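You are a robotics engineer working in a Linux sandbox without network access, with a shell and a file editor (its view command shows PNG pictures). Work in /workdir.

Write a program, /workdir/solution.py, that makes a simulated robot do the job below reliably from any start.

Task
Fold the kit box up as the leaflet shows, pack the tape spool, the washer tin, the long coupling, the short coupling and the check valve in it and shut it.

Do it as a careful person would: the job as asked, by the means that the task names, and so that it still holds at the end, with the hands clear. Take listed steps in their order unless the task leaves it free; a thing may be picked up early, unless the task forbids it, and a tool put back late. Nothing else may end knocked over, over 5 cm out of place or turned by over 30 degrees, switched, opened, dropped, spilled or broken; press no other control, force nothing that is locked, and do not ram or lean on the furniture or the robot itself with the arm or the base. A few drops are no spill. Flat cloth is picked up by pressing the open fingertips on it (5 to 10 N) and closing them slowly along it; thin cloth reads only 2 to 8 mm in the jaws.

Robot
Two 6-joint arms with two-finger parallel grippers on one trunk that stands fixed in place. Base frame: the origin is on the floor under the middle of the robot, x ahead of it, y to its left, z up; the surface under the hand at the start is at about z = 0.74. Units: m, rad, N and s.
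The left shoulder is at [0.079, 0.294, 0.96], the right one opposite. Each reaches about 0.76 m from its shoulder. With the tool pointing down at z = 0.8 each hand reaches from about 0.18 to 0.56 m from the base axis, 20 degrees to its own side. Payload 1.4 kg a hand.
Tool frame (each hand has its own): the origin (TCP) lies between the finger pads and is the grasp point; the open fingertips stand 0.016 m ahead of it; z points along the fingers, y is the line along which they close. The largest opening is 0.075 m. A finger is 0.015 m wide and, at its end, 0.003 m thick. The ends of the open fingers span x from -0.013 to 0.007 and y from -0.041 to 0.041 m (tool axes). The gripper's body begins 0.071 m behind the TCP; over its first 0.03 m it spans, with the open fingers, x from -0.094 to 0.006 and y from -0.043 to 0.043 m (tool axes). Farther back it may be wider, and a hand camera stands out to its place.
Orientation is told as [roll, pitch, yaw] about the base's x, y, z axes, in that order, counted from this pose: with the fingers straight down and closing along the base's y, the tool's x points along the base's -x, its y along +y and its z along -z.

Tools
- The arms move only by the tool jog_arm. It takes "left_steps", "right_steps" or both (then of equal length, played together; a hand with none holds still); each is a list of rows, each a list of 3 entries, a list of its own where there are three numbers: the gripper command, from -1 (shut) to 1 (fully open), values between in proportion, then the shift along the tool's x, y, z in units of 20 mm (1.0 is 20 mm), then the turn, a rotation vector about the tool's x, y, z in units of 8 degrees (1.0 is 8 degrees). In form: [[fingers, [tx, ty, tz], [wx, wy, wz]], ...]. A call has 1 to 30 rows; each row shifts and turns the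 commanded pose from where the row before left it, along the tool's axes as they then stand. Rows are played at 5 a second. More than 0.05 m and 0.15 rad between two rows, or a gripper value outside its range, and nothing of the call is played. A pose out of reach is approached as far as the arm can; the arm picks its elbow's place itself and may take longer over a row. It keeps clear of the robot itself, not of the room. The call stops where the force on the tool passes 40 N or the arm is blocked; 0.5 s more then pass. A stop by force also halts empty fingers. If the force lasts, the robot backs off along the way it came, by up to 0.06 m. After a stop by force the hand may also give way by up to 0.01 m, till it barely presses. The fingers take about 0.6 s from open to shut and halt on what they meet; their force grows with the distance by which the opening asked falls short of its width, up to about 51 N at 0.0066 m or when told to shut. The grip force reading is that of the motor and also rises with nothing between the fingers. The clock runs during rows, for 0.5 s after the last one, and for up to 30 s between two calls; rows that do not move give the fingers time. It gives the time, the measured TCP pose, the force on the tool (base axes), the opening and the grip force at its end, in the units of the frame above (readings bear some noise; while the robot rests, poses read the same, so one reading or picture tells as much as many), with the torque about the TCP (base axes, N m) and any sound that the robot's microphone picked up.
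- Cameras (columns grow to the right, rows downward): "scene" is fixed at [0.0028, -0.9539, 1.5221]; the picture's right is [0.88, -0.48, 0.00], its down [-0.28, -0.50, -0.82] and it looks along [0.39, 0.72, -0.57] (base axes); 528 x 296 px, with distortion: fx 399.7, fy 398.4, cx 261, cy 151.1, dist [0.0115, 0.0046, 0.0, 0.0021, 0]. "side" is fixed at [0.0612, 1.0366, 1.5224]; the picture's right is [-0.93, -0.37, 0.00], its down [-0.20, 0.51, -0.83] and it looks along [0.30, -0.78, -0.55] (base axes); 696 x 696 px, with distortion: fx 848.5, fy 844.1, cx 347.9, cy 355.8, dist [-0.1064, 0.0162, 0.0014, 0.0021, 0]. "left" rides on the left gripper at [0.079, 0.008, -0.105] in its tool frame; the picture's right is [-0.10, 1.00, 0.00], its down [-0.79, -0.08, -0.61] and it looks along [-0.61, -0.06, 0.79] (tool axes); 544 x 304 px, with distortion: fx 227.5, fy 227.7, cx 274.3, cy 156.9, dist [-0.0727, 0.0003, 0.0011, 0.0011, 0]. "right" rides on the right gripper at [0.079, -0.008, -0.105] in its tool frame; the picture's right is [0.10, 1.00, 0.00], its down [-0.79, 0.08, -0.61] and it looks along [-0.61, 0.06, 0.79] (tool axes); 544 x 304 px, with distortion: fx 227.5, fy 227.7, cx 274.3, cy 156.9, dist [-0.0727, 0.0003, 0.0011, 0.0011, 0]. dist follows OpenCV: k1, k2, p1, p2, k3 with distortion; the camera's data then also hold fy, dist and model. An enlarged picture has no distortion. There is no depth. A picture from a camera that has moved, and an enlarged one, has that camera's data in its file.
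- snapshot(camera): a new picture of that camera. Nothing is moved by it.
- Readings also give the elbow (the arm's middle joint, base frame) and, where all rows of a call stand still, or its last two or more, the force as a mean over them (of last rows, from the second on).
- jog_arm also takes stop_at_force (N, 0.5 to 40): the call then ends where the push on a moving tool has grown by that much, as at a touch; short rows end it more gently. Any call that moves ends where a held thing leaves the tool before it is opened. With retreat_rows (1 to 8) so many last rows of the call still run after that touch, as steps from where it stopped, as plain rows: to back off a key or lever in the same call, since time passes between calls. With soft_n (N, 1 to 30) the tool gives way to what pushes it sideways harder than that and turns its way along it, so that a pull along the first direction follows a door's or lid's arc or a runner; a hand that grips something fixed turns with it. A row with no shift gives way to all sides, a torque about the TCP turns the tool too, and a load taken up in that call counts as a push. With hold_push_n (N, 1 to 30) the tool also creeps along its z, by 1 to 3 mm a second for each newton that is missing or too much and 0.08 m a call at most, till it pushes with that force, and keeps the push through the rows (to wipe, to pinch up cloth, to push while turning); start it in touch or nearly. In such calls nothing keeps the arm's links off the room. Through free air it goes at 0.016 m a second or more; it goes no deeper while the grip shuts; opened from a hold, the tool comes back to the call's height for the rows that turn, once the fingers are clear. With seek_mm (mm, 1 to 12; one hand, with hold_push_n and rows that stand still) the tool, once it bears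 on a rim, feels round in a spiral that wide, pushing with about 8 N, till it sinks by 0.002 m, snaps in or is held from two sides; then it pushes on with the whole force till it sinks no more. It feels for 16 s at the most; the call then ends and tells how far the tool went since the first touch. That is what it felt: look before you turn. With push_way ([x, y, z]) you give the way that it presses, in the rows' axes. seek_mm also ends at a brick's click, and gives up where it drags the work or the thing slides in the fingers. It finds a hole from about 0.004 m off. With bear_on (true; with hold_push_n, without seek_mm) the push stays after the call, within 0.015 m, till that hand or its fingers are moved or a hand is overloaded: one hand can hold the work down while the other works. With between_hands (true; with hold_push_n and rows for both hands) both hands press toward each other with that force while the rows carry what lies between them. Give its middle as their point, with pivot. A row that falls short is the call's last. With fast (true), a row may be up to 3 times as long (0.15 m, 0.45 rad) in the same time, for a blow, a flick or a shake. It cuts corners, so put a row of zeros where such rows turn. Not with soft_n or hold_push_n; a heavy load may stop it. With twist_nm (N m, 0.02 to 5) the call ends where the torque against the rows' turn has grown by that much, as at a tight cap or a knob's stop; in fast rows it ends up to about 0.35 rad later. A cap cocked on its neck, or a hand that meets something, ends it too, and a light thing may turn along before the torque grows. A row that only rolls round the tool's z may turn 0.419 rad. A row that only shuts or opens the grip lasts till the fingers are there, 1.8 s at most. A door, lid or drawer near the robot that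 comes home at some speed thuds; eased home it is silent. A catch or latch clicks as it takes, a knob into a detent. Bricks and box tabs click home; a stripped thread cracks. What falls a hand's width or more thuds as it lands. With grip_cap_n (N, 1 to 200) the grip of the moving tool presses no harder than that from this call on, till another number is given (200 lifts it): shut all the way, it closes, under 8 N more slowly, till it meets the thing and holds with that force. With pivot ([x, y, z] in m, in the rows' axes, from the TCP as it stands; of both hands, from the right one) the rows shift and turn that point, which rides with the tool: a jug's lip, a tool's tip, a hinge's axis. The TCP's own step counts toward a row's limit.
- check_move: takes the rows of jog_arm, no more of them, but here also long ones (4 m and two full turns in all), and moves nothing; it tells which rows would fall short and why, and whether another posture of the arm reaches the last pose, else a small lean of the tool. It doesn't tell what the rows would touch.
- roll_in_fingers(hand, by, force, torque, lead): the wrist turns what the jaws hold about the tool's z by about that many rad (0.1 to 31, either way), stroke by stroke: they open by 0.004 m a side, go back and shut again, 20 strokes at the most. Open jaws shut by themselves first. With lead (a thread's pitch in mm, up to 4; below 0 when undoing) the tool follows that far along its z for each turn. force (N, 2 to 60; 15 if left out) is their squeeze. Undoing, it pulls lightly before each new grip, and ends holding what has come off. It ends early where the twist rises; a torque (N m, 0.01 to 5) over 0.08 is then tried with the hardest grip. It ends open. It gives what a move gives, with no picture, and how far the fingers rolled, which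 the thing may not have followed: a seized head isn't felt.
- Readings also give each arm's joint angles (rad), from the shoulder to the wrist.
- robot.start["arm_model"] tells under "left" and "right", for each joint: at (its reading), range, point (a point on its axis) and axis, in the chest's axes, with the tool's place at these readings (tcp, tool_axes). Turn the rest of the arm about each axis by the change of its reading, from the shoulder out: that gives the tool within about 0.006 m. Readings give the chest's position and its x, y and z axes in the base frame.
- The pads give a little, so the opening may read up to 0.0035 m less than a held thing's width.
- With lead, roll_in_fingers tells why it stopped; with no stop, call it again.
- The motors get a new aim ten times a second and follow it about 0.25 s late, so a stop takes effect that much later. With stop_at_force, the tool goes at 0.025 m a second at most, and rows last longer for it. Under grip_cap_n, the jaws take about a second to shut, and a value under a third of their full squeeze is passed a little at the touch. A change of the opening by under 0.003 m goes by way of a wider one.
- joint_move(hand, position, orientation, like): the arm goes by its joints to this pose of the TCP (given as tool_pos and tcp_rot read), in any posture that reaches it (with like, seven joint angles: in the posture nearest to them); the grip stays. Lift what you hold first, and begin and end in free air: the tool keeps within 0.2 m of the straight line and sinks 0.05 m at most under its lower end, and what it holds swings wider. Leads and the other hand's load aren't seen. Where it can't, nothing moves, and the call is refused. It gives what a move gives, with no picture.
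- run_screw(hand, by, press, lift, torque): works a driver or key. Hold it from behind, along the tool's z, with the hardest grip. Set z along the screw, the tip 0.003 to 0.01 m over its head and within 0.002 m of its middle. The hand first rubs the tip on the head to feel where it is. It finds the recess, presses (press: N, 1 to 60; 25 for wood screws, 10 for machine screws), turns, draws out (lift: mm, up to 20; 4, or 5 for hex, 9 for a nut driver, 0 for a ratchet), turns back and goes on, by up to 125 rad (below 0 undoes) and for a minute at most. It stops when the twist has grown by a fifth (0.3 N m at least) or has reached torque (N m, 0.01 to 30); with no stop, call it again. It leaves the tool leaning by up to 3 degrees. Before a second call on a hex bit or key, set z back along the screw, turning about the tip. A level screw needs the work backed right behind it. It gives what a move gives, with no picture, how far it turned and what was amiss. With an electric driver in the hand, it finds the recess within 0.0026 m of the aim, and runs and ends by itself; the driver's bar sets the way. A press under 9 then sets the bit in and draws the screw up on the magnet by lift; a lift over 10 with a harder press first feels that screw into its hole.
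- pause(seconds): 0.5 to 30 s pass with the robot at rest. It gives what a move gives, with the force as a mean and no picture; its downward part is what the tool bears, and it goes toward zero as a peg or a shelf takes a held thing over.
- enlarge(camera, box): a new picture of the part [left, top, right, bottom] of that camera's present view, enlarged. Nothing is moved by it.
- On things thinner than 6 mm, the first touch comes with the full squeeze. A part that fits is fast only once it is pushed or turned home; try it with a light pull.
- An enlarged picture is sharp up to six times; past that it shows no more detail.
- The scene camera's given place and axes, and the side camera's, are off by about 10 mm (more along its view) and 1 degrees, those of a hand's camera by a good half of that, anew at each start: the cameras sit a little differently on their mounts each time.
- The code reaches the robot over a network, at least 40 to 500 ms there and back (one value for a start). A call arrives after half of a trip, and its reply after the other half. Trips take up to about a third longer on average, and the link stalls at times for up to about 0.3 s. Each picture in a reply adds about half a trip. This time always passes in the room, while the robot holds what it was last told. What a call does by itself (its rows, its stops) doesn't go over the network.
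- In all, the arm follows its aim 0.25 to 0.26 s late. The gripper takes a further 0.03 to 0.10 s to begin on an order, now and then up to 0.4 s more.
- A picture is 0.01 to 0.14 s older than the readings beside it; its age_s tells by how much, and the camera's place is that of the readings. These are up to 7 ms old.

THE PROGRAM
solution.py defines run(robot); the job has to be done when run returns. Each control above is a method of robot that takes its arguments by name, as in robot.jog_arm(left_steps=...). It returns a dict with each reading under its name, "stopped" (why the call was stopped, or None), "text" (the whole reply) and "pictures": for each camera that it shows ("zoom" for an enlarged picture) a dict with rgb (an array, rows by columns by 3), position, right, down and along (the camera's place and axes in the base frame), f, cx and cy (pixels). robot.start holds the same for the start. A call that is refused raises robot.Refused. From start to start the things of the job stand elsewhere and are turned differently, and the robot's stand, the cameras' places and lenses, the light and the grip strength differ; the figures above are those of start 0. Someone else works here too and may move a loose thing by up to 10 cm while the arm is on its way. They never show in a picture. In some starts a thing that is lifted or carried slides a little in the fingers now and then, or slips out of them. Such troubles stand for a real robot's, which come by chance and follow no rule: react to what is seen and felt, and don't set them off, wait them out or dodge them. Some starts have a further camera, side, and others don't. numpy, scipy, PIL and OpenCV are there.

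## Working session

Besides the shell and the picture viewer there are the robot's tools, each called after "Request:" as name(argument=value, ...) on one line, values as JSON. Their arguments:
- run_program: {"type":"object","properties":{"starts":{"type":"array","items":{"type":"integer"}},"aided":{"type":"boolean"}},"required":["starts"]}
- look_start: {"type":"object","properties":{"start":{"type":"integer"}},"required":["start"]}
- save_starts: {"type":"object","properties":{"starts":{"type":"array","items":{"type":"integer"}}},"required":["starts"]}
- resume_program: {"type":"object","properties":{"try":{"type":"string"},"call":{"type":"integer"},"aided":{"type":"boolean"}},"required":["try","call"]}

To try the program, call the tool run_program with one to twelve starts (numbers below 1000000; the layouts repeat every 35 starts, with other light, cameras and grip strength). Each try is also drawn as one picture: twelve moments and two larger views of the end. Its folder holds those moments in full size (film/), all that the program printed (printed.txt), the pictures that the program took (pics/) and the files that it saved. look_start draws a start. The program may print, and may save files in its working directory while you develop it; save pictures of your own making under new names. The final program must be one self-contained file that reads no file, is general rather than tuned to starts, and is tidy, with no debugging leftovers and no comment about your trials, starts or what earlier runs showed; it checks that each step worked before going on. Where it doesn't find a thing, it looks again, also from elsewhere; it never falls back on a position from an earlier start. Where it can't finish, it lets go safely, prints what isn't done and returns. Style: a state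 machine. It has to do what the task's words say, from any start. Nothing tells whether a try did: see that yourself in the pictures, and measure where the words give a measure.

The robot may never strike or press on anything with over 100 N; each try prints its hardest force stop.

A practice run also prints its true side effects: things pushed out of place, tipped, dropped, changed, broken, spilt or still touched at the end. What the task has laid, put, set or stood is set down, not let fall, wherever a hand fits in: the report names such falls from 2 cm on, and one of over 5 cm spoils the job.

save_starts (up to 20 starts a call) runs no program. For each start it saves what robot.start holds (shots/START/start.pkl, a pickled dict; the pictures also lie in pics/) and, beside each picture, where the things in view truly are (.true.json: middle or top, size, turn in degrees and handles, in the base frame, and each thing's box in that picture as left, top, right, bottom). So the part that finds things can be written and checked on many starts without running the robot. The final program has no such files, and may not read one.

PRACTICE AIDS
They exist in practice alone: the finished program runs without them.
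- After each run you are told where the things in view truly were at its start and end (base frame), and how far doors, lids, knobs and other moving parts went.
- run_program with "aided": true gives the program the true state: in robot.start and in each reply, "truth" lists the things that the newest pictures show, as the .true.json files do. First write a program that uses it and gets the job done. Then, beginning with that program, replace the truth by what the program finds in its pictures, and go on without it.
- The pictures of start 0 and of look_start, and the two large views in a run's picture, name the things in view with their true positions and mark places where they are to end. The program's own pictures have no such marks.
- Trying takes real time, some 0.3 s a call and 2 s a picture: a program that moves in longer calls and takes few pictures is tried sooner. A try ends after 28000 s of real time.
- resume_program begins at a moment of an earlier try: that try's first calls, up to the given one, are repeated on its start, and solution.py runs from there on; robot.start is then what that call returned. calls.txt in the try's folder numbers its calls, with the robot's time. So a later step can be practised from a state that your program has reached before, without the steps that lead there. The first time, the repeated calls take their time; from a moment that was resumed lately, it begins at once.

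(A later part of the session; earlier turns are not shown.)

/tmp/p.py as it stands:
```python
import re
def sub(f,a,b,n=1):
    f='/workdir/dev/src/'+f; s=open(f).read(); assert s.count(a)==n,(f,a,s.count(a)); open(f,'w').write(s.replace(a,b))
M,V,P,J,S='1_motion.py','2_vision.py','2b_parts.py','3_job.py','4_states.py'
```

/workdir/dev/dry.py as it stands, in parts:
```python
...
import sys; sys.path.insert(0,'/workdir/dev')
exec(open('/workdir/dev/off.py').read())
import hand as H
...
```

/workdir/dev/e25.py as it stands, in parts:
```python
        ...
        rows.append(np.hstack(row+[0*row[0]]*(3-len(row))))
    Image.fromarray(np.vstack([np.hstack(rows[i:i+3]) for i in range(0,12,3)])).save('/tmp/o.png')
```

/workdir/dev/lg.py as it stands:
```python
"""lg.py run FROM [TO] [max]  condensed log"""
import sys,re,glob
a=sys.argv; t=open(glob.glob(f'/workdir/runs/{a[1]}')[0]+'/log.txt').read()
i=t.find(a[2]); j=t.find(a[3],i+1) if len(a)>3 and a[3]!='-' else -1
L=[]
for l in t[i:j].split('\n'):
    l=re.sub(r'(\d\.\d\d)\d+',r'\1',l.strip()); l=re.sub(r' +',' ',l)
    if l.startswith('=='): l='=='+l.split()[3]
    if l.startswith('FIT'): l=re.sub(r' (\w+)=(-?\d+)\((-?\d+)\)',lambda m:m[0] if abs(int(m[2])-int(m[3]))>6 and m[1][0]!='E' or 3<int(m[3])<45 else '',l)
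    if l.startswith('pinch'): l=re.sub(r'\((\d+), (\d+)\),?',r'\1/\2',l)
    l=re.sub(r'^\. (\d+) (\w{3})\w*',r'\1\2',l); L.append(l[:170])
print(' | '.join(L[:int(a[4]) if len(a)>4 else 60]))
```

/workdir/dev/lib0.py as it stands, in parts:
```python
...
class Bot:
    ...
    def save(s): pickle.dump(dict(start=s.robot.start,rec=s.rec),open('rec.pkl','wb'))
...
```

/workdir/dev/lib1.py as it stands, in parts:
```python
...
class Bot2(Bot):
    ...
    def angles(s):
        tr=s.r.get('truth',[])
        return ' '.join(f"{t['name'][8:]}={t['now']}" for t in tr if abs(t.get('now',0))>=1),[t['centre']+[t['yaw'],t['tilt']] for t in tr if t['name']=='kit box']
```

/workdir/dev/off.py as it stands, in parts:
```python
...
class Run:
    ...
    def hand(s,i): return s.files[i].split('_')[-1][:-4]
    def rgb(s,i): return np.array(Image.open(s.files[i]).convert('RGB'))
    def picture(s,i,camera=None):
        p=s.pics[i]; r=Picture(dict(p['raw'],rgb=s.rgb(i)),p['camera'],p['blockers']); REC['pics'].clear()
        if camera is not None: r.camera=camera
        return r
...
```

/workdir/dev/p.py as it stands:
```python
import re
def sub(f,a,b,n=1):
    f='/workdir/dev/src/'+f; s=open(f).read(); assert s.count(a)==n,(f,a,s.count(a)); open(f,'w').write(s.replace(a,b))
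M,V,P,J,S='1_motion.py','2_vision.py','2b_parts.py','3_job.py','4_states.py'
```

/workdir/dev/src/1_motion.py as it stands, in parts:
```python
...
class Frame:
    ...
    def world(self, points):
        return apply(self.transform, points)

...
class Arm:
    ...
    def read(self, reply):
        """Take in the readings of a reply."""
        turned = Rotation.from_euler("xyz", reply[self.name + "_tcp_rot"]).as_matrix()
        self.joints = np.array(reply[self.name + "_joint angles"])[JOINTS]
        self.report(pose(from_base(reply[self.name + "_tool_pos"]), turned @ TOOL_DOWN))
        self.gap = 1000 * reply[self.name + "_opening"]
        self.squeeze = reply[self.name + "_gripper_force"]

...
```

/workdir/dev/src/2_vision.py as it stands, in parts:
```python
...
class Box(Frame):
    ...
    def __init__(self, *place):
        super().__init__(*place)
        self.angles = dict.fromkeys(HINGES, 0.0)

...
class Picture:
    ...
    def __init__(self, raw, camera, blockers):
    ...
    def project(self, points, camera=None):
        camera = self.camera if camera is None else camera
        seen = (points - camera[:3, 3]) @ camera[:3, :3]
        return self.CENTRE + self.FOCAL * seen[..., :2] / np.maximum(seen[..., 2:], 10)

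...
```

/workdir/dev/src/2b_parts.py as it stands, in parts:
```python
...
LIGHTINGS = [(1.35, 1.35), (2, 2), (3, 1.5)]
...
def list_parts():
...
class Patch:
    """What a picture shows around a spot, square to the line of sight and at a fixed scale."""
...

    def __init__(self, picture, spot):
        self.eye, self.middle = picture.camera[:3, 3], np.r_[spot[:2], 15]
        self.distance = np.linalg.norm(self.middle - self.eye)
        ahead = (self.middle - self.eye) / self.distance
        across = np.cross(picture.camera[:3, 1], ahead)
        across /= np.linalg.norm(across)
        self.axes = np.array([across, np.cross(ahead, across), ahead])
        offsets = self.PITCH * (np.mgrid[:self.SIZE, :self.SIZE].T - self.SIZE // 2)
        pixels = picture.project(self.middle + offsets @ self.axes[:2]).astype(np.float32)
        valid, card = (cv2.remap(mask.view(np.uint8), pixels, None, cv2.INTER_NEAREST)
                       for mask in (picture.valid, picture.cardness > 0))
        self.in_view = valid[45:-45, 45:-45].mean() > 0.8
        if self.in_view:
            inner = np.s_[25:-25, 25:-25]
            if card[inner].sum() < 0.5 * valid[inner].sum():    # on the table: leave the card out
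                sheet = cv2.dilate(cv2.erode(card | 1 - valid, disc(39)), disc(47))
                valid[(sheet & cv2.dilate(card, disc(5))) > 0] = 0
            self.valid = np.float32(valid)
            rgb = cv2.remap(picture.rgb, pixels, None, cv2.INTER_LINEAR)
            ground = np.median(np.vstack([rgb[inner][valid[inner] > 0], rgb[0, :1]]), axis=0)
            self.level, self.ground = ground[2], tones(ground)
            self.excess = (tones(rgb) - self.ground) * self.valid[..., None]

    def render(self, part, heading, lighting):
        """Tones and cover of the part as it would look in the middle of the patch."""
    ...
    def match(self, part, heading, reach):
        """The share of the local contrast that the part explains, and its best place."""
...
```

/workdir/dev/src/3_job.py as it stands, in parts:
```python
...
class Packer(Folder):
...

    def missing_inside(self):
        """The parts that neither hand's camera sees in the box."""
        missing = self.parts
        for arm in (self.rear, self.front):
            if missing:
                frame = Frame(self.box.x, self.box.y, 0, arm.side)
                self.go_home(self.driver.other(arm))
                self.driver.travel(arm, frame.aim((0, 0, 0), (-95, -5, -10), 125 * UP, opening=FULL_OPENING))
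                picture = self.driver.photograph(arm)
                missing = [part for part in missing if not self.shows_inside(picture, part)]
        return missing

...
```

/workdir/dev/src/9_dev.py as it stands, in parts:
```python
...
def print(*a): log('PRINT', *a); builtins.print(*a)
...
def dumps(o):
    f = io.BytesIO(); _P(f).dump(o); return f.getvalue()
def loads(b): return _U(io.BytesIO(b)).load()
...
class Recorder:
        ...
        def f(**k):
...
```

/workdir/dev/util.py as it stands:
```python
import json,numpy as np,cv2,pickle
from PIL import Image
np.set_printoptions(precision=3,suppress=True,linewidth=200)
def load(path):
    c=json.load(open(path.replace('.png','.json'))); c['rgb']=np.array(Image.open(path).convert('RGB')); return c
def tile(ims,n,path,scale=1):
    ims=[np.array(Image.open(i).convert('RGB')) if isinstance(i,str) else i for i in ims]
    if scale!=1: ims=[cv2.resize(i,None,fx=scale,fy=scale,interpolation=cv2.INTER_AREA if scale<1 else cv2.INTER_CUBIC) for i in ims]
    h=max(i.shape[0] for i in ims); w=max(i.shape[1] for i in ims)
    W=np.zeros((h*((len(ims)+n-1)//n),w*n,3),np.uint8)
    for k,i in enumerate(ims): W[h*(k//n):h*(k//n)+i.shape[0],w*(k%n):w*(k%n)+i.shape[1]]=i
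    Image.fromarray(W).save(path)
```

```bash
cd /workdir; cat > dev/e30.py <<'E'
exec(open('/workdir/dev/off.py').read())
ims=[]
for d in sorted(glob.glob('/workdir/runs/068_*')):
    R=Run(d.split('/')[-1])
    for i,p in enumerate(R.pics):
        if R.calls[p['call']]['by']=='missing_inside':
            pic=R.picture(i); b=R.job.box
            fits=[f for f in R.rec['fits'] if f['pics'][-1]<i]; b=fits[-1]['box']
            c=pic.project(b.world((0,0,15))).astype(int)
            im=R.rgb(i); x0=max(0,c[0]-110); y0=max(0,min(304-190,c[1]-95))
            im=cv2.resize(im[y0:y0+190,x0:x0+220],None,fx=1.3,fy=1.3)
            cv2.putText(im,d.split('start')[-1]+R.hand(i)[0],(3,15),0,.5,(255,0,0),2)
            ims.append(im)
while len(ims)%6: ims.append(0*ims[0])
Image.fromarray(np.vstack([np.hstack(ims[i:i+6]) for i in range(0,len(ims),6)])).save('/tmp/o.png')
E
python dev/e30.py
```

```text
(no output)
```

View /tmp/o.png

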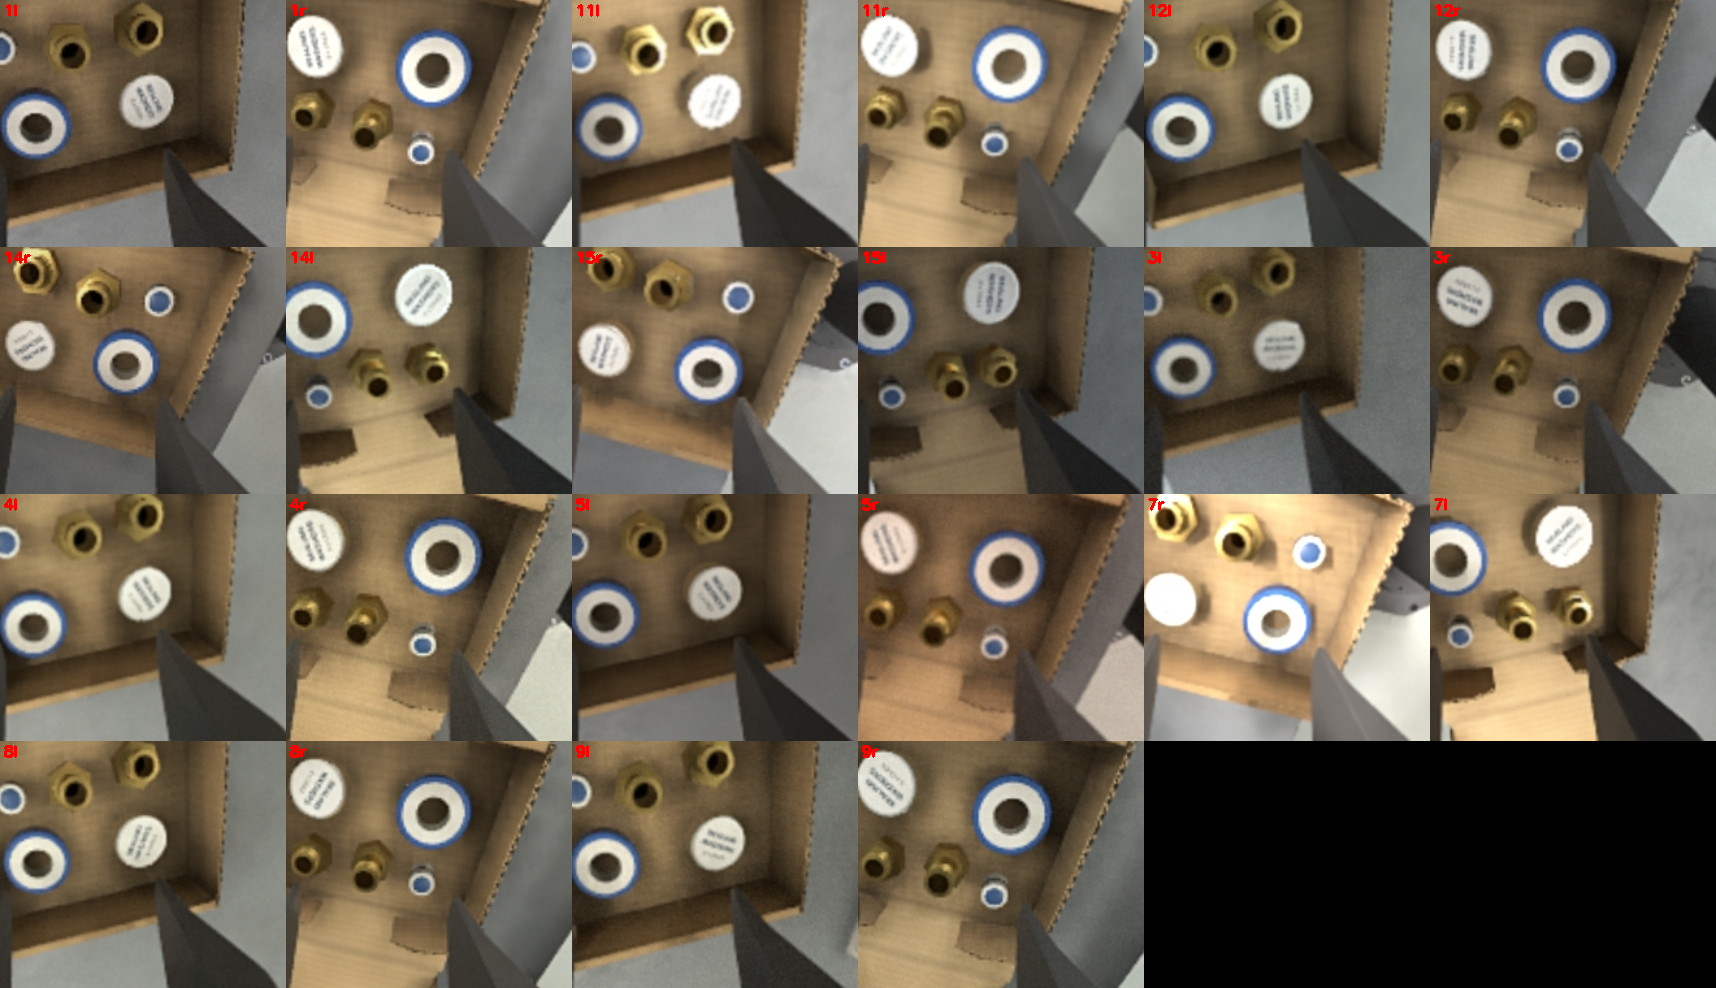

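```bash
cd /workdir; cat > dev/e31.py <<'E'
exec(open('/workdir/dev/off.py').read())
data=[]
for d in sorted(glob.glob('/workdir/runs/068_*')):
    R=Run(d.split('/')[-1]); neg=[]
    for i,p in enumerate(R.pics):
        by=R.calls[p['call']]['by']
        fits=[f for f in R.rec['fits'] if f['pics'][0]<=i]
        if not fits: continue
        b=fits[-1]['box']
        if by=='missing_inside': data.append((d.split('start')[-1]+R.hand(i)[0],1,R.picture(i),b))
        elif i in fits[-1]['pics'] and len(fits[-1]['pics'])==2 and b.angles['front']>80 and b.angles['back']<7: neg.append((i,b))
    for i,b in neg[-2:]: data.append((d.split('start')[-1]+R.hand(i)[0],0,R.picture(i),b))
open('/tmp/inside.pkl','wb').write(dumps(data))
E
python dev/e31.py; cat > dev/e32.py <<'E'
exec(open('/workdir/dev/off.py').read())
data=loads(open('/tmp/inside.pkl','rb').read()); parts=list_parts()
np.set_printoptions(precision=2)
for n,pos,pic,b in sorted(data,key=lambda d:-d[1]):
    out=[]
    for p in parts:
        pt=Patch(pic,b.world((*p.slot,0)))
        if not pt.in_view: out.append('   -   '); continue
        looks,cover=pt.render(p,None,(2,2))
        c=cv2.matchTemplate(np.linalg.norm(pt.excess,axis=2),cover,cv2.TM_CCORR)/cover.sum()
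        m=len(c)//2
        out.append(f'{pt.match(p,None,15)[0]:5.2f}/{c[m-5:m+6,m-5:m+6].max():.2f}/{pt.valid[45:-45,45:-45].mean():.1f}')
    print(pos,n.ljust(4),*out)
E
python dev/e32.py
```

```text
1 1l    0.66/0.62/1.0  0.47/0.54/1.0  0.83/0.58/1.0  0.37/0.37/1.0  0.69/0.40/1.0
1 1r    0.65/0.62/1.0  0.57/0.56/1.0  0.76/0.42/0.8  0.42/0.36/0.9  0.69/0.45/1.0
1 11l   0.64/0.47/1.0  0.76/0.45/1.0  0.88/0.56/1.0  0.03/0.38/1.0  0.58/0.42/1.0
1 11r   0.73/0.53/1.0  0.75/0.49/1.0  0.74/0.46/0.9  0.57/0.38/1.0  0.70/0.48/1.0
1 12l   0.60/0.56/1.0  0.51/0.52/1.0  0.74/0.61/1.0  0.38/0.35/1.0  0.69/0.37/1.0
1 12r   0.58/0.60/1.0  0.58/0.55/1.0  0.67/0.46/0.9  0.37/0.35/0.9  0.64/0.42/1.0
1 14r   0.74/0.60/1.0  0.53/0.48/1.0  0.88/0.59/1.0  0.17/0.44/1.0  0.63/0.45/1.0
1 14l   0.68/0.57/1.0  0.65/0.52/1.0  0.82/0.47/0.9  0.53/0.37/0.9  0.71/0.43/1.0
1 15r   0.70/0.56/1.0  0.46/0.52/1.0  0.84/0.57/1.0  0.13/0.33/1.0  0.49/0.34/1.0
1 15l   0.67/0.59/1.0  0.50/0.55/1.0  0.80/0.42/0.9 -0.31/0.33/0.9  0.39/0.42/1.0
1 3l    0.57/0.55/1.0  0.42/0.56/1.0  0.81/0.55/1.0 -0.01/0.31/1.0  0.57/0.30/1.0
1 3r    0.65/0.62/1.0  0.50/0.60/1.0  0.76/0.37/0.8 -0.07/0.29/0.9  0.53/0.38/1.0
1 4l    0.63/0.51/1.0  0.50/0.53/1.0  0.86/0.61/1.0  0.18/0.33/1.0  0.72/0.37/1.0
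1 4r    0.63/0.59/1.0  0.55/0.58/1.0  0.79/0.49/1.0  0.17/0.35/1.0  0.67/0.47/1.0
1 5l    0.64/0.59/1.0  0.41/0.55/1.0  0.85/0.58/1.0  0.03/0.36/1.0  0.60/0.36/1.0
1 5r    0.64/0.61/1.0  0.54/0.58/1.0  0.71/0.42/0.9  0.06/0.34/0.9  0.53/0.40/1.0
1 7r    0.69/0.53/1.0  0.65/0.41/1.0  0.90/0.58/1.0  0.24/0.41/1.0  0.61/0.46/1.0
1 7l    0.71/0.54/1.0  0.72/0.51/1.0  0.65/0.42/0.9  0.46/0.39/0.9  0.63/0.50/1.0
1 8l    0.66/0.57/1.0  0.50/0.51/1.0  0.88/0.59/1.0  0.33/0.37/1.0  0.66/0.38/1.0
1 8r    0.67/0.63/1.0  0.56/0.56/1.0  0.75/0.46/0.9  0.23/0.35/0.9  0.62/0.44/1.0
1 9l    0.61/0.61/1.0  0.53/0.52/1.0  0.85/0.60/1.0  0.35/0.35/1.0  0.69/0.37/1.0
1 9r    0.64/0.65/1.0  0.60/0.53/1.0  0.72/0.49/0.9  0.42/0.37/1.0  0.65/0.44/1.0
0 1l      -       -       -    -0.71/0.22/0.8    -   
0 1r   -1.00/0.08/1.0    -    -1.00/0.11/1.0    -       -   
0 10l     -       -       -       -       -   
0 10r  -1.00/0.10/1.0    -    -1.00/0.13/1.0    -       -   
0 11l     -       -       -       -       -   
0 11r  -1.00/0.10/1.0    -    -1.00/0.11/1.0    -       -   
0 12l     -       -       -       -       -   
0 12r  -1.00/0.08/1.0    -    -1.00/0.12/1.0    -       -   
0 14l  -1.00/0.07/1.0    -    -0.59/0.08/1.0    -       -   
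0 14r     -       -       -       -       -   
0 15l  -1.00/0.11/1.0    -    -0.63/0.11/1.0    -       -   
0 15r     -       -       -       -       -   
0 3l      -       -       -       -       -   
0 3r   -1.00/0.11/1.0    -    -1.00/0.11/1.0    -       -   
0 4l      -       -       -       -       -   
0 4r   -1.00/0.09/1.0    -    -1.00/0.09/1.0    -       -   
0 5l      -       -       -       -       -   
0 5r   -1.00/0.09/1.0    -    -1.00/0.10/1.0    -       -   
0 7l   -1.00/0.07/1.0    -    -0.70/0.08/1.0    -       -   
0 7r      -       -       -       -       -   
0 8l      -       -       -       -       -   
0 8r   -1.00/0.10/1.0    -    -0.97/0.11/1.0    -       -   
0 9l      -       -       -       -       -   
0 9r   -1.00/0.10/1.0    -    -1.00/0.10/1.0    -    -1.00/0.02/1.0
```

```bash
cd /workdir; cat > dev/e33.py <<'E'
exec(open('/workdir/dev/off.py').read())
data=loads(open('/tmp/inside.pkl','rb').read()); parts=list_parts()
ims=[]
for n,pos,pic,b in data:
    if pos and n in('3l','3r','15l','5r','11l','15r'):
        p=parts[3]; pt=Patch(pic,b.world((*p.slot,0))); sc,pl=pt.match(p,None,15); pt=Patch(pic,pl)
        row=[]
        for ch in (0,1):
            row.append(pt.excess[24:-24,24:-24,ch])
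            for L in LIGHTINGS: row.append(pt.render(p,None,L)[0][...,ch])
        ims.append(np.hstack(row)); print(n,sc,pt.level,pt.ground)
im=np.clip(128+150*np.vstack(ims),0,255).astype(np.uint8)
Image.fromarray(cv2.resize(im,None,fx=2,fy=2)).save('/tmp/o.png')
E
python dev/e33.py
```

```text
11l 0.029393177 99.507515 [3.6 0.4]
15r 0.1316807 62.071125 [3.3 0.5]Traceback (most recent call last):
  File "/workdir/dev/e33.py", line 9, in <module>
    row.append(pt.excess[24:-24,24:-24,ch])
               ^^^^^^^^^
AttributeError: 'Patch' object has no attribute 'excess'
```

View /tmp/o.png

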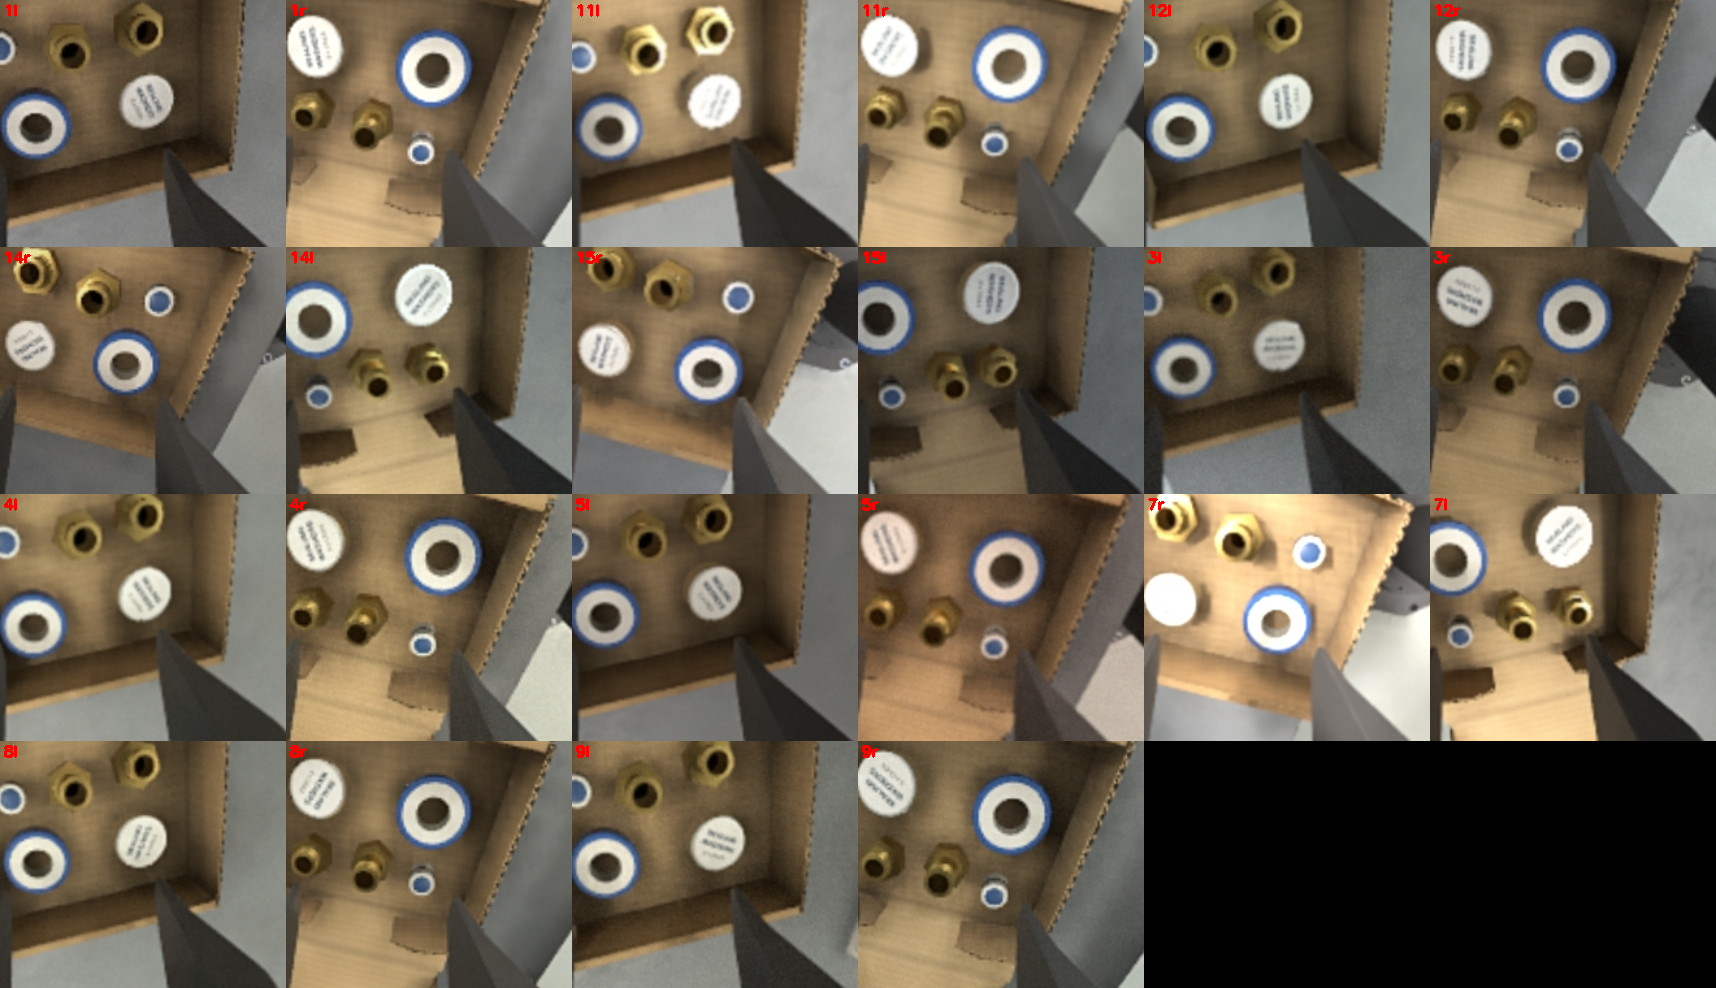

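```bash
cd /workdir; python - <<'E'
exec(open('/workdir/dev/p.py').read())
sub(P,'''    def __init__(self, picture, spot):
        self.eye,''','''    def __init__(self, picture, spot, ground=None):
        self.eye,''')
sub(P,'''            ground = np.median(np.vstack([rgb[inner][valid[inner] > 0], rgb[0, :1]]), axis=0)
''','''            if ground is None:
                ground = np.median(np.vstack([rgb[inner][valid[inner] > 0], rgb[0, :1]]), axis=0)
''')
E
sed -i 's|pt=Patch(pic,b.world((\*p.slot,0)))|pt=Patch(pic,b.world((*p.slot,0)),np.median(pic.rgb[pic.silhouette(b.solids()[:1])\&pic.valid],axis=0))|' dev/e32.py; grep -n "def silhouette" -A14 dev/src/2_vision.py; grep -n "def solids" -A8 dev/src/2_vision.py; python dev/e32.py 2>&1 | head -32
```

```text
140:    def silhouette(self, solids, camera=None):
141-        """Mask of the pixels that convex solids cover."""
142-        camera = self.camera if camera is None else camera
143-        mask = np.zeros(self.SIZE[::-1], np.uint8)
144-        for solid in solids:
145-            if ((solid - camera[:3, 3]) @ camera[:3, 2]).max() > 10:
146-                hull = cv2.convexHull(np.int32(16 * self.project(solid, camera)))
147-                cv2.fillConvexPoly(mask, hull, 1, shift=4)
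148-        return mask
149-
150-    def overhead(self, layer, xs, ys, height):
151-        """A layer of the picture as it lies in a level plane: rows along x, columns along y."""
152-        grid = np.stack(np.meshgrid(xs, ys, [height], indexing="ij"), axis=-1)[:, :, 0]
153-        pixels = self.project(grid).astype(np.float32)
154-        return cv2.remap(layer.astype(np.float32), pixels, None, cv2.INTER_LINEAR)
100:    def solids(self):
101-        return [apply(*pair) for pair in zip(self.panel_poses(), PANEL_SOLIDS)]
102-
103-
104-# ---------------------------------------------------------------- seeing
105-
106-class Picture:
107-    """An undistorted hand camera picture, balanced so that the table is grey."""
108-
Traceback (most recent call last):
  File "/workdir/dev/e32.py", line 7, in <module>
    pt=Patch(pic,b.world((*p.slot,0)),np.median(pic.rgb[pic.silhouette(b.solids()[:1])&pic.valid],axis=0))
  File "<string>", line 943, in __init__
ValueError: operands could not be broadcast together with shapes (121,121,2) (640,640,2) 
```

```bash
cd /workdir; sed -i 's|pic.silhouette(b.solids()\[:1\])&pic.valid|(pic.silhouette(b.solids()[:1])>0)\&pic.valid|' dev/e32.py;  python dev/e32.py 2>&1 | head -36; sed -n 1,140p dev/src/2_vision.py
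```

```text
1 1l    0.64/0.66/1.0  0.48/0.52/1.0  0.80/0.59/1.0  0.52/0.40/1.0  0.51/0.41/1.0
1 1r    0.64/0.67/1.0  0.57/0.55/1.0  0.57/0.47/0.8  0.52/0.39/0.9  0.39/0.41/1.0
1 11l   0.71/0.54/1.0  0.74/0.46/1.0  0.87/0.55/1.0  0.02/0.39/1.0  0.45/0.43/1.0
1 11r   0.72/0.57/1.0  0.74/0.48/1.0  0.76/0.48/0.9  0.64/0.42/1.0  0.65/0.45/1.0
1 12l   0.61/0.62/1.0  0.51/0.52/1.0  0.76/0.63/1.0  0.50/0.38/1.0  0.49/0.39/1.0
1 12r   0.57/0.65/1.0  0.57/0.55/1.0  0.60/0.51/0.9  0.47/0.38/0.9  0.38/0.39/1.0
1 14r   0.74/0.64/1.0  0.55/0.46/1.0  0.87/0.60/1.0  0.28/0.45/1.0  0.51/0.45/1.0
1 14l   0.72/0.61/1.0  0.66/0.51/1.0  0.83/0.49/0.9  0.58/0.40/0.9  0.60/0.41/1.0
1 15r   0.63/0.63/1.0  0.46/0.49/1.0  0.82/0.61/1.0  0.42/0.37/1.0  0.27/0.36/1.0
1 15l   0.67/0.63/1.0  0.50/0.54/1.0  0.81/0.44/0.9  0.23/0.38/0.9  0.32/0.43/1.0
1 3l    0.57/0.61/1.0  0.44/0.54/1.0  0.75/0.58/1.0  0.30/0.32/1.0  0.19/0.30/1.0
1 3r    0.62/0.67/1.0  0.50/0.58/1.0  0.56/0.41/0.8  0.32/0.33/0.9  0.18/0.36/1.0
1 4l    0.62/0.59/1.0  0.50/0.51/1.0  0.82/0.64/1.0  0.46/0.35/1.0  0.46/0.37/1.0
1 4r    0.61/0.65/1.0  0.57/0.54/1.0  0.58/0.54/1.0  0.47/0.40/1.0  0.39/0.42/1.0
1 5l    0.63/0.64/1.0  0.44/0.51/1.0  0.80/0.60/1.0  0.39/0.39/1.0  0.38/0.39/1.0
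1 5r    0.62/0.64/1.0  0.54/0.57/1.0  0.56/0.49/0.9  0.28/0.38/0.9  0.19/0.39/1.0
1 7r    0.69/0.55/1.0  0.57/0.38/1.0  0.88/0.57/1.0  0.43/0.43/1.0  0.57/0.43/1.0
1 7l    0.73/0.57/1.0  0.72/0.51/1.0  0.72/0.48/0.9  0.49/0.40/0.9  0.51/0.45/1.0
1 8l    0.65/0.61/1.0  0.51/0.49/1.0  0.86/0.61/1.0  0.53/0.39/1.0  0.50/0.41/1.0
1 8r    0.66/0.67/1.0  0.55/0.55/1.0  0.63/0.51/0.9  0.46/0.40/0.9  0.40/0.41/1.0
1 9l    0.61/0.66/1.0  0.50/0.52/1.0  0.85/0.61/1.0  0.44/0.37/1.0  0.54/0.37/1.0
1 9r    0.64/0.68/1.0  0.56/0.54/1.0  0.69/0.53/0.9  0.53/0.40/1.0  0.44/0.40/1.0
0 1l      -       -       -    -0.71/0.24/0.8    -   
0 1r   -1.00/0.12/1.0    -    -1.00/0.17/1.0    -       -   
0 10l     -       -       -       -       -   
0 10r  -1.00/0.10/1.0    -    -1.00/0.16/1.0    -       -   
0 11l     -       -       -       -       -   
0 11r  -1.00/0.09/1.0    -    -1.00/0.18/1.0    -       -   
0 12l     -       -       -       -       -   
0 12r  -1.00/0.11/1.0    -    -1.00/0.15/1.0    -       -   
0 14l  -1.00/0.17/1.0    -    -0.97/0.18/1.0    -       -   
0 14r     -       -       -       -       -   
0 15l  -1.00/0.17/1.0    -    -0.86/0.14/1.0    -       -   
0 15r     -       -       -       -       -   
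0 3l      -       -       -       -       -   
0 3r   -1.00/0.11/1.0    -    -1.00/0.13/1.0    -       -   
# ---------------------------------------------------------------- the box

CARD = 3.0
WALL = 51.0             # height of the walls
FLAP = 43.0             # width of the lid's wings and flap
HALF_X, HALF_Y = 91.5, 76.5
LID_START, LID_END, WING_X = 127.5, 270.5, 86.9


def describe_blank():
    """Hinges (parent, point, axis) and panel outlines of the flat blank.

    The origin is the middle of the base, y points to the lid and x away from the robot.
    """
    def rectangle(x0, x1, y0, y1):
        return [(x0, y0), (x1, y0), (x1, y1), (x0, y1)]

    hinges = {"front": ("base", (0, -HALF_Y), (-1, 0)), "top": ("front", (0, -127.5), (-1, 0)),
              "inner": ("top", (0, -134.2), (-1, 0)), "back": ("base", (0, HALF_Y), (1, 0)),
              "lid": ("back", (0, LID_START), (1, 0)), "flap": ("lid", (0, LID_END), (1, 0))}
    panels = [("base", rectangle(-HALF_X, HALF_X, -HALF_Y, HALF_Y)),
              ("front", rectangle(-93, 93, -127.5, -HALF_Y)),
              ("top", rectangle(-89.5, 89.5, -134.2, -127.5)),
              ("inner", [(-86.5, -182.5), (86.5, -182.5), (89, -134.2), (-89, -134.2)]),
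              ("back", rectangle(-91.3, 91.3, HALF_Y, LID_START)),
              ("lid", rectangle(-88, 88, LID_START, LID_END)),
              ("flap", [(-82.5, LID_END), (82.5, LID_END), (70.5, 313.3), (-70.5, 313.3)])]
    wing = [(WING_X, 134), (96, 136), (104.5, 141.5), (113, 151), (121.5, 164), (130, 181),
            (130, 247), (WING_X, 264.4)]
    ear = [(95.2, 73), (141, 73), (141, 112), (131, 132), (95.2, 132)]
    for sx in (-1, 1):
        hinges["side", sx] = ("base", (sx * HALF_X, 0), (0, -sx))
        hinges["wing", sx] = ("lid", (sx * WING_X, 0), (0, -sx))
        panels += [(("side", sx), rectangle(sx * HALF_X, sx * 142.2, -73.7, 73.7)),
                   (("wing", sx), np.multiply(wing, (sx, 1))),
                   ("inner", rectangle(sx * 34, sx * 68, -185.7, -175))]
        for sy in (-1, 1):
            hinges["ear", sx, sy] = (("side", sx), (0, sy * 73), (sy, 0))
            panels.append((("ear", sx, sy), np.multiply(ear, (sx, sy))))
    return hinges, [(name, np.c_[outline, np.full(len(outline), CARD / 2)])
                    for name, outline in panels]


def sample_edges(spacing=5):
    """Panel number, point and direction of samples along all panel edges."""
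    samples = []
    for number, (_, outline) in enumerate(PANELS):
        for first, second in zip(outline, np.roll(outline, -1, axis=0)):
            length = np.linalg.norm(second - first)
            count = int(length / spacing) if length > 9 else 0
            samples += [(number, first + (second - first) * (i + 0.5) / count,
                         (second - first) / length) for i in range(count)]
    return [np.array(column) for column in zip(*samples)]


HINGES, PANELS = describe_blank()
EDGE_PANELS, EDGE_POINTS, EDGE_DIRECTIONS = sample_edges()
PANEL_MIDDLES = np.array([outline.mean(axis=0) for _, outline in PANELS])
PANEL_SOLIDS = [np.vstack([outline - UP * CARD / 2, outline + UP * CARD / 2])
                for _, outline in PANELS]


def fold(name, *angles):
    """Where a panel lies in the box's axes, given the hinge angles from the base out to it."""
    if not angles:
        return np.eye(4)
    parent, point, axis = HINGES[name]
    return fold(parent, *angles[:-1]) @ about(np.r_[point, CARD / 2], (*axis, 0), angles[-1])


class Box(Frame):
    """Place and hinge angles of the box as last seen."""

    def __init__(self, *place):
        super().__init__(*place)
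        self.angles = dict.fromkeys(HINGES, 0.0)

    def changed(self, names, values):
        """A copy with another x, y and yaw (the first values) and other angles."""
        result = self.bent(dict(zip(names, values[3:])))
        result.x, result.y, result.yaw = values[:3]
        return result

    def bent(self, angles):
        """A copy with some other angles."""
        result = copy.copy(self)
        result.angles = {**self.angles, **angles}
        return result

    def panel_poses(self):
        poses = {"base": self.transform}
        for name, (parent, _, _) in HINGES.items():
            angle = self.angles[name]
            poses[name] = poses[parent] @ fold(name, angle) if angle else poses[parent]
        return np.array([poses[name] for name, _ in PANELS])

    def edges(self):
        return carry(self.panel_poses()[EDGE_PANELS], EDGE_POINTS)

    def solids(self):
        return [apply(*pair) for pair in zip(self.panel_poses(), PANEL_SOLIDS)]


# ---------------------------------------------------------------- seeing

class Picture:
    """An undistorted hand camera picture, balanced so that the table is grey."""

    FOCAL, CENTRE, SIZE = 220.0, np.array([320.0, 186.0]), (640, 360)

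    def __init__(self, raw, camera, blockers):
        self.camera = camera
        lens = np.array([[raw["f"], 0, raw["cx"]], [0, raw.get("fy", raw["f"]), raw["cy"]], [0, 0, 1]])
        ideal = np.array([[self.FOCAL, 0, self.CENTRE[0]], [0, self.FOCAL, self.CENTRE[1]], [0, 0, 1]])
        columns, rows = cv2.initUndistortRectifyMap(
            lens, np.array(raw.get("dist", np.zeros(5)), float), None, ideal, self.SIZE, cv2.CV_32FC1)
        height, width = raw["rgb"].shape[:2]
        hidden = cv2.dilate(self.silhouette(blockers), np.ones((13, 21), np.uint8))
        self.valid = ((columns > 1) & (columns < width - 2) & (rows > 1) & (rows < height - 2)
                      & (hidden == 0))
        rgb = cv2.remap(raw["rgb"].astype(np.float32), columns, rows, cv2.INTER_LINEAR)
        glaring = rgb > 249
        pixels = rgb[self.valid][::7] + 1
        redness = pixels[:, 0] / pixels[:, 2]
        grey = pixels[(redness > 0.8) & (redness < 1.3) & (pixels[:, 1] > 40) & (pixels[:, 1] < 240)]
        if len(grey) > 200:
            rgb = np.where(glaring.all(axis=2)[..., None], rgb, rgb * np.median(grey[:, 1:2] / grey, axis=0))
        self.rgb = rgb
        smooth = cv2.GaussianBlur(rgb, (0, 0), 0.7)
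        self.warmth = smooth[..., 0] - smooth[..., 2]
        least = np.where(glaring.any(axis=2), 0.1, 0.19)
        self.cardness = (np.clip((self.warmth / (smooth[..., 0] + 12) - least) / 0.08, -1, 1)
                         * self.valid * np.where(glaring.all(axis=2), 0.35, 1))

    def project(self, points, camera=None):
        camera = self.camera if camera is None else camera
        seen = (points - camera[:3, 3]) @ camera[:3, :3]
        return self.CENTRE + self.FOCAL * seen[..., :2] / np.maximum(seen[..., 2:], 10)

    def silhouette(self, solids, camera=None):
```

```bash
cd /workdir; python - <<'E'
exec(open('/workdir/dev/p.py').read())
sub(P,'''    def __init__(self, picture, spot, ground=None):
        self.eye,''','''    def __init__(self, picture, spot):
        self.eye,''')
sub(P,'''            if ground is None:
                ground = np.median(np.vstack([rgb[inner][valid[inner] > 0], rgb[0, :1]]), axis=0)
''','''            ground = np.median(np.vstack([rgb[inner][valid[inner] > 0], rgb[0, :1]]), axis=0)
''')
E
grep -l "  grip " runs/*/log.txt | wc -l; grep -c "  grip " runs/*/log.txt | awk -F: '{s+=$2} END {print s}'; grep -h "TEXT" runs/*/log.txt | grep -E "transfer|pick" | cut -c1-260 | head -20; grep -E "PRINT" runs/06[4-8]*/log.txt | cut -c6-150 | grep -E "packing|clearing" | awk -F'PRINT' '{print $1 $2}' | sort | uniq -c | head -40; ls runs/068_start1 | grep -v state_
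```

```text
32
176
   TEXT 91 transfer ['stopped in row 9 (right hand): the held thing left the tool; the commanded pose is now the measured one']
      1 064_start10/log.txt: Not done: packing the parts; shutting the lid.
     17 064_start10/log.txt: While packing the parts: the left hand can't reach [782. 239.  68.].
      1 064_start17/log.txt: Not done: creasing the back wall; packing the parts; shutting the lid.
      1 066_start0/log.txt: Not done: standing the lid's wings and flap up; creasing the back wall; packing the parts; shutting the lid.
      1 066_start10/log.txt: Not done: packing the parts; shutting the lid.
     14 066_start10/log.txt: While packing the parts: the washer tin is out of reach.
      1 066_start17/log.txt: Not done: standing the lid's wings and flap up; creasing the back wall; packing the parts; shutting the lid.
      1 066_start3/log.txt: While clearing room to fold: the washer tin isn't in the fingers.
      1 066_start4/log.txt: While clearing room to fold: a move was stopped.
      1 066_start5/log.txt: Not done: standing the lid's wings and flap up; creasing the back wall; packing the parts; shutting the lid.
      1 066_start6/log.txt: Not done: standing the lid's wings and flap up; creasing the back wall; packing the parts; shutting the lid.
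      1 066_start8/log.txt: Not done: creasing the back wall; packing the parts; shutting the lid.
      1 066_start9/log.txt: Not done: packing the parts; shutting the lid.
     14 066_start9/log.txt: While packing the parts: the check valve is out of reach.
      1 068_start10/log.txt: Not done: packing the parts; checking the contents; shutting the lid.
      1 068_start10/log.txt: While clearing room to fold: the tape spool isn't in the fingers.
     14 068_start10/log.txt: While packing the parts: the washer tin is out of reach.
      1 068_start12/log.txt: Not done: packing the parts; checking the contents; shutting the lid.
      5 068_start12/log.txt: While packing the parts: the short coupling can't be made out.
      7 068_start12/log.txt: While packing the parts: the short coupling is out of reach.
      1 068_start15/log.txt: Not done: packing the parts; checking the contents; shutting the lid.
      7 068_start15/log.txt: While packing the parts: the check valve is out of reach.
      5 068_start15/log.txt: While packing the parts: the short coupling can't be made out.
      1 068_start3/log.txt: Not done: packing the parts; checking the contents; shutting the lid.
      1 068_start3/log.txt: While packing the parts: not found: short coupling.
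     11 068_start3/log.txt: While packing the parts: the short coupling is out of reach.
      1 068_start4/log.txt: Not done: packing the parts; checking the contents; shutting the lid.
      2 068_start4/log.txt: While packing the parts: the short coupling can't be made out.
     10 068_start4/log.txt: While packing the parts: the short coupling is out of reach.
      1 068_start5/log.txt: Not done: packing the parts; checking the contents; shutting the lid.
     10 068_start5/log.txt: While packing the parts: the short coupling can't be made out.
      1 068_start5/log.txt: While packing the parts: the short coupling is out of reach.
      1 068_start5/log.txt: While packing the parts: the short coupling isn't in the fingers.
      1 068_start8/log.txt: Not done: packing the parts; checking the contents; shutting the lid.
     11 068_start8/log.txt: While packing the parts: the short coupling can't be made out.
      1 068_start8/log.txt: While packing the parts: the short coupling is out of reach.
calls.txt
film
film.png
log.txt
pics
printed.txt
rec.pkl
solution.py
```

```bash
cd /workdir; python dev/lg.py 068_start7 '== SHUT' - 90
```

```text
==582 | 588rai lid=30 flap=3 | 589rai lid=34 | 590rai flap=1 | 591rai top=80 lid=32 | part 592 raise_lid tape spool [344 63 11] | part 592 raise_lid washer tin [427 62 13] | part 592 raise_lid check valve [335 8 15] | part 592 raise_lid short coupling [430 4 17] | part 592 raise_lid long coupling [383 10 24] | 592rai lid=61 x=388 y=42 | 593tuc back=85 lid=69 flap=-6 y=38 | part 594 tuck_flap tape spool [346 51 11] | part 594 tuck_flap washer tin [430 50 13] | part 594 tuck_flap check valve [337 -6 15] | part 594 tuck_flap short coupling [433 -10 17] | part 594 tuck_flap long coupling [385 -4 24] | 594tuc lid=72 flap=-1 x=390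 y=27 | 595tuc back=90 lid=63 EnB=90 | 599tuc y=29 | 603tuc EfB=90 | 604tuc lid=88 | 605tuc y=31 | before tuck 36.59 [ -1. -112.6 67.1] [ 5.7 74.9 54.4] | 607tuc x=392 | tuck 37 -14 [ 1. -88. 68.] [ 6. 74. 54.] | tuck 37 -3 [ 2. -77. 65.] [ 6. 74. 54.] | tuck 37 12 [ 3. -63. 66.] [ 6. 73. 54.] | 611tuc y=33 | down 34 12 [ 1. -63. 61.] [ 6. 73. 53.] | down 28 11 [ 2. -64. 61.] [ 5. 73. 50.] | down 24 11 [ 2. -64. 60.] [ 6. 73. 50.] | down 20 11 [ 2. -64. 60.] [ 6. 73. 50.] | down 17 11 [ 2. -64. 60.] [ 6. 74. 50.] | 616tuc yaw=0 | down 15 9 [ 2. -64. 60.] [ 5. 75. 49.] | PRINT While shutting the lid: the lid won't go down. | part 617 insist washer tin [433 57 13] | 620ins lid=85 | 621ins lid=80 | 622ins lid=76 | ==622 | 624tak lid=51 | FIT#41 0.81 390.3 34.5 -0.8 (393 34 0) back=43(90) flap=55(0) | 629rai EnB=86 EfB=86 | part 630 raise_lid check valve [341 1 15] | part 630 raise_lid short coupling [436 -3 17] | 630rai y=35 | 633rai lid=58 | part 635 raise_lid tape spool [367 78 11] | part 635 raise_lid washer tin [449 91 13] | part 635 raise_lid check valve [367 21 15] | part 635 raise_lid short coupling [461 31 17] | part 635 raise_lid long coupling [413 29 24] | 635rai lid=61 Wf=90 x=413 y=62 yaw=8 | part 636 tuck_flap tape spool [364 130 11] | part 636 tuck_flap washer tin [446 146 13] | part 636 tuck_flap check valve [366 72 15] | part 636 tuck_flap short coupling [461 85 17] | part 636 tuck_flap long coupling [413 82 24] | 636tuc back=64 flap=-4 Wn=90 EnB=101 EfB=101 y=116 | 637tuc flap=5 | 638tuc back=51 lid=53 flap=0 EnB=86 | 640tuc back=53 | 641tuc lid=57 | before tuck 19.47 [ -1.4 -112.5 68.1] [ 0.1 84.9 35.5] | tuck 18 -25 [ 0. -88. 68.] [ 0. 85. 34.] | 646tuc back=57 | tuck 19 -11 [ 1. -77. 65.] [-0. 82. 35.] | tuck 19 5 [ 3. -63. 65.] [-0. 80. 35.] | 648tuc back=60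 | tuck 20 16 [ 3. -53. 66.] [-1. 78. 36.] | 650tuc lid=59 | down 19 17 [ -2. -55. 55.] [-0. 76. 37.] | down 17 15 [ -1. -55. 54.] [-0. 78. 37.] | part 652 tuck_flap tape spool [369 151 11] | part 652 tuck_flap washer tin [452 159 13] | part 652 tuck_flap check valve [365 93 15] | part 652 tuck_flap short coupling [461 97 17] | part 652 tuck_flap long coupling [413 99 24] | 652tuc back=50 lid=54 EfB=86 x=415 y=133 yaw=3 | down -5 9 [ -0. -54. 54.] [-11. 85. 19.] | pressed [-15.7 -65.3 34.8] | FIT#42 0.75 413.9 133.1 2.6 (415 133 3) flap=55(0) | PRINT While shutting the lid: the lid has sprung open. | ==669 | FIT#43 0.81 414.3 134.2 2.7 (415 133 3) flap=55(0) | 675car lid=100 flap=23 | 676car back=11 EnB=82 x=418 y=131 | 677car x=412
```

```bash
cd /workdir; python dev/lg.py 068_start7 '== CREASE_LID' '== PACK' 120
```

```text
==336 | 341car x=445 y=36 | FIT#23 0.70 442.9 36.8 -1.2 (445 37 -1) Wn=60(0) | FIT#24 0.52 443.3 36.5 -0.9 (445 37 -1) | table [-135.9 214.2 -0.2] | 352cre Wn=4 | 353cre Wn=7 | 354cre Wn=15 | 355cre Wn=21 | 356cre Wn=27 | 357cre Wn=33 | 358cre Wn=40 | pinch (-130, 214) True [49/16 48/15 48/12 40/13 40/11 40/11 40/11] | 359cre Wn=15 | FIT#25 0.78 441.9 35.7 -1.5 (444 37 -1) Wn=54(15) | ==363 | 368car x=388 y=38 yaw=0 | FIT#26 0.68 386.3 38.9 -0.8 (388 38 0) Wn=20(15) | FIT#27 0.65 388.7 39.5 -0.7 (388 38 0) | table [135. 213.4 1.3] | 379cre Wf=3 | 380cre Wf=6 | 381cre Wf=13 | 382cre Wf=20 | 383cre Wf=27 | 384cre Wf=34 | 385cre Wf=40 | pinch 130/214 True [43/11 41/14 41/13 41/11 40/14 39/11 39/11] | 386cre Wf=15 | FIT#28 0.66 387.4 38.2 0.1 (389 38 0) flap=71(0) Wn=19(15) Wf=10(15) | ==389 | 394car x=445 | FIT#29 0.67 443.3 37.8 -0.5 (445 38 -1) flap=69(0) Wn=60(15) Wf=11(15) | FIT#30 0.44 442.5 37.5 0.2 (445 38 -1) | table [-136.1 213.7 0.2] | 405cre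 Wn=19 | 406cre Wn=22 | 407cre Wn=30 | 408cre Wn=36 | 409cre Wn=43 | 410cre Wn=50 | 411cre Wn=56 | pinch (-130, 214) True [48/15 48/14 39/16 39/15 39/13 38/12 38/11] | 412cre Wn=25 | FIT#31 0.70 442.8 38.0 -0.6 (445 38 -1) flap=69(0) Wn=54(25) Wf=10(15) | ==415 | 420car x=387 y=40 | FIT#32 0.67 385.9 40.6 -0.8 (387 40 -1) flap=68(0) Wn=26(25) Wf=11(15) | FIT#33 0.61 387.9 42.0 -0.9 (387 40 -1) | table [134.7 212.8 1.7] | 434cre Wf=17 | 435cre Wf=21 | 436cre Wf=27 | 437cre Wf=34 | 438cre Wf=41 | 439cre Wf=48 | 440cre Wf=56 | pinch 130/214 True [42/11 40/15 40/14 39/13 39/12 39/10 38/14] | 441cre Wf=24 | FIT#34 0.67 386.7 39.9 -0.2 (388 39 0) flap=72(0) Wn=23(25) Wf=15(24) | ==444 | FIT#35 0.55 389.0 41.8 -0.8 (388 39 0) | table [135.2 213.1 1.8] | 450cre Wf=28 x=389 | 451cre Wf=31 | 452cre Wf=38 | 453cre Wf=45 | 454cre Wf=52 | 455cre Wf=59 | 456cre Wf=66 | pinch 130/214 True [37/13 37/12 37/11 36/16 36/14 36/12 36/11] | 457cre Wf=32 | FIT#36 0.62 387.5 39.4 0.2 (389 39 1) flap=85(0) Wn=25(25) Wf=21(32) | ==460 | ==460 | 469pus Wn=63 | 470pus Wn=73 | raised ('wing', -1) (70.52, 32.14) | 471pus Wn=81 | raised ('wing', -1) (81.70, 32.48) | 472pus Wn=172 | pressed ('wing', -1) 166.99 34.73 | 473pus Wn=92 | TEXT 474 push_over ['the left forearm leant on something, up to 5 N'] | 478pus Wf=80 | 479pus Wf=96 | raised ('wing', 1) (87.57, 22.83) | 480pus Wf=112 | pressed ('wing', 1) 117.70 6.90 | 481pus Wf=61 y=38 | FIT#37 0.68 388.2 38.4 -0.4 (390 38 0) flap=85(0) | ==486 | 494pus Wf=83 | 495pus Wf=98 | raised ('wing', 1) (93.68, 30.01) | 496pus Wf=172 | pressed ('wing', 1) 163.99 28.60 | 497pus Wf=93 | FIT#38 0.67 388.2 39.1 -0.3 (390 38 0) flap=88(0) | ==502 | ==502 | 506car y=36 | 507car top=82 inner=99 back=47 EnB=86 x=391 y=-8 yaw=-2 | 508car back=16 EnB=81 x=387 y=38 | 509car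 x=384 y=34 | FIT#39 0.70 381.4 33.8 -1.1 (384 34 -1) back=13(15) flap=88(0) | ==514 | 
```

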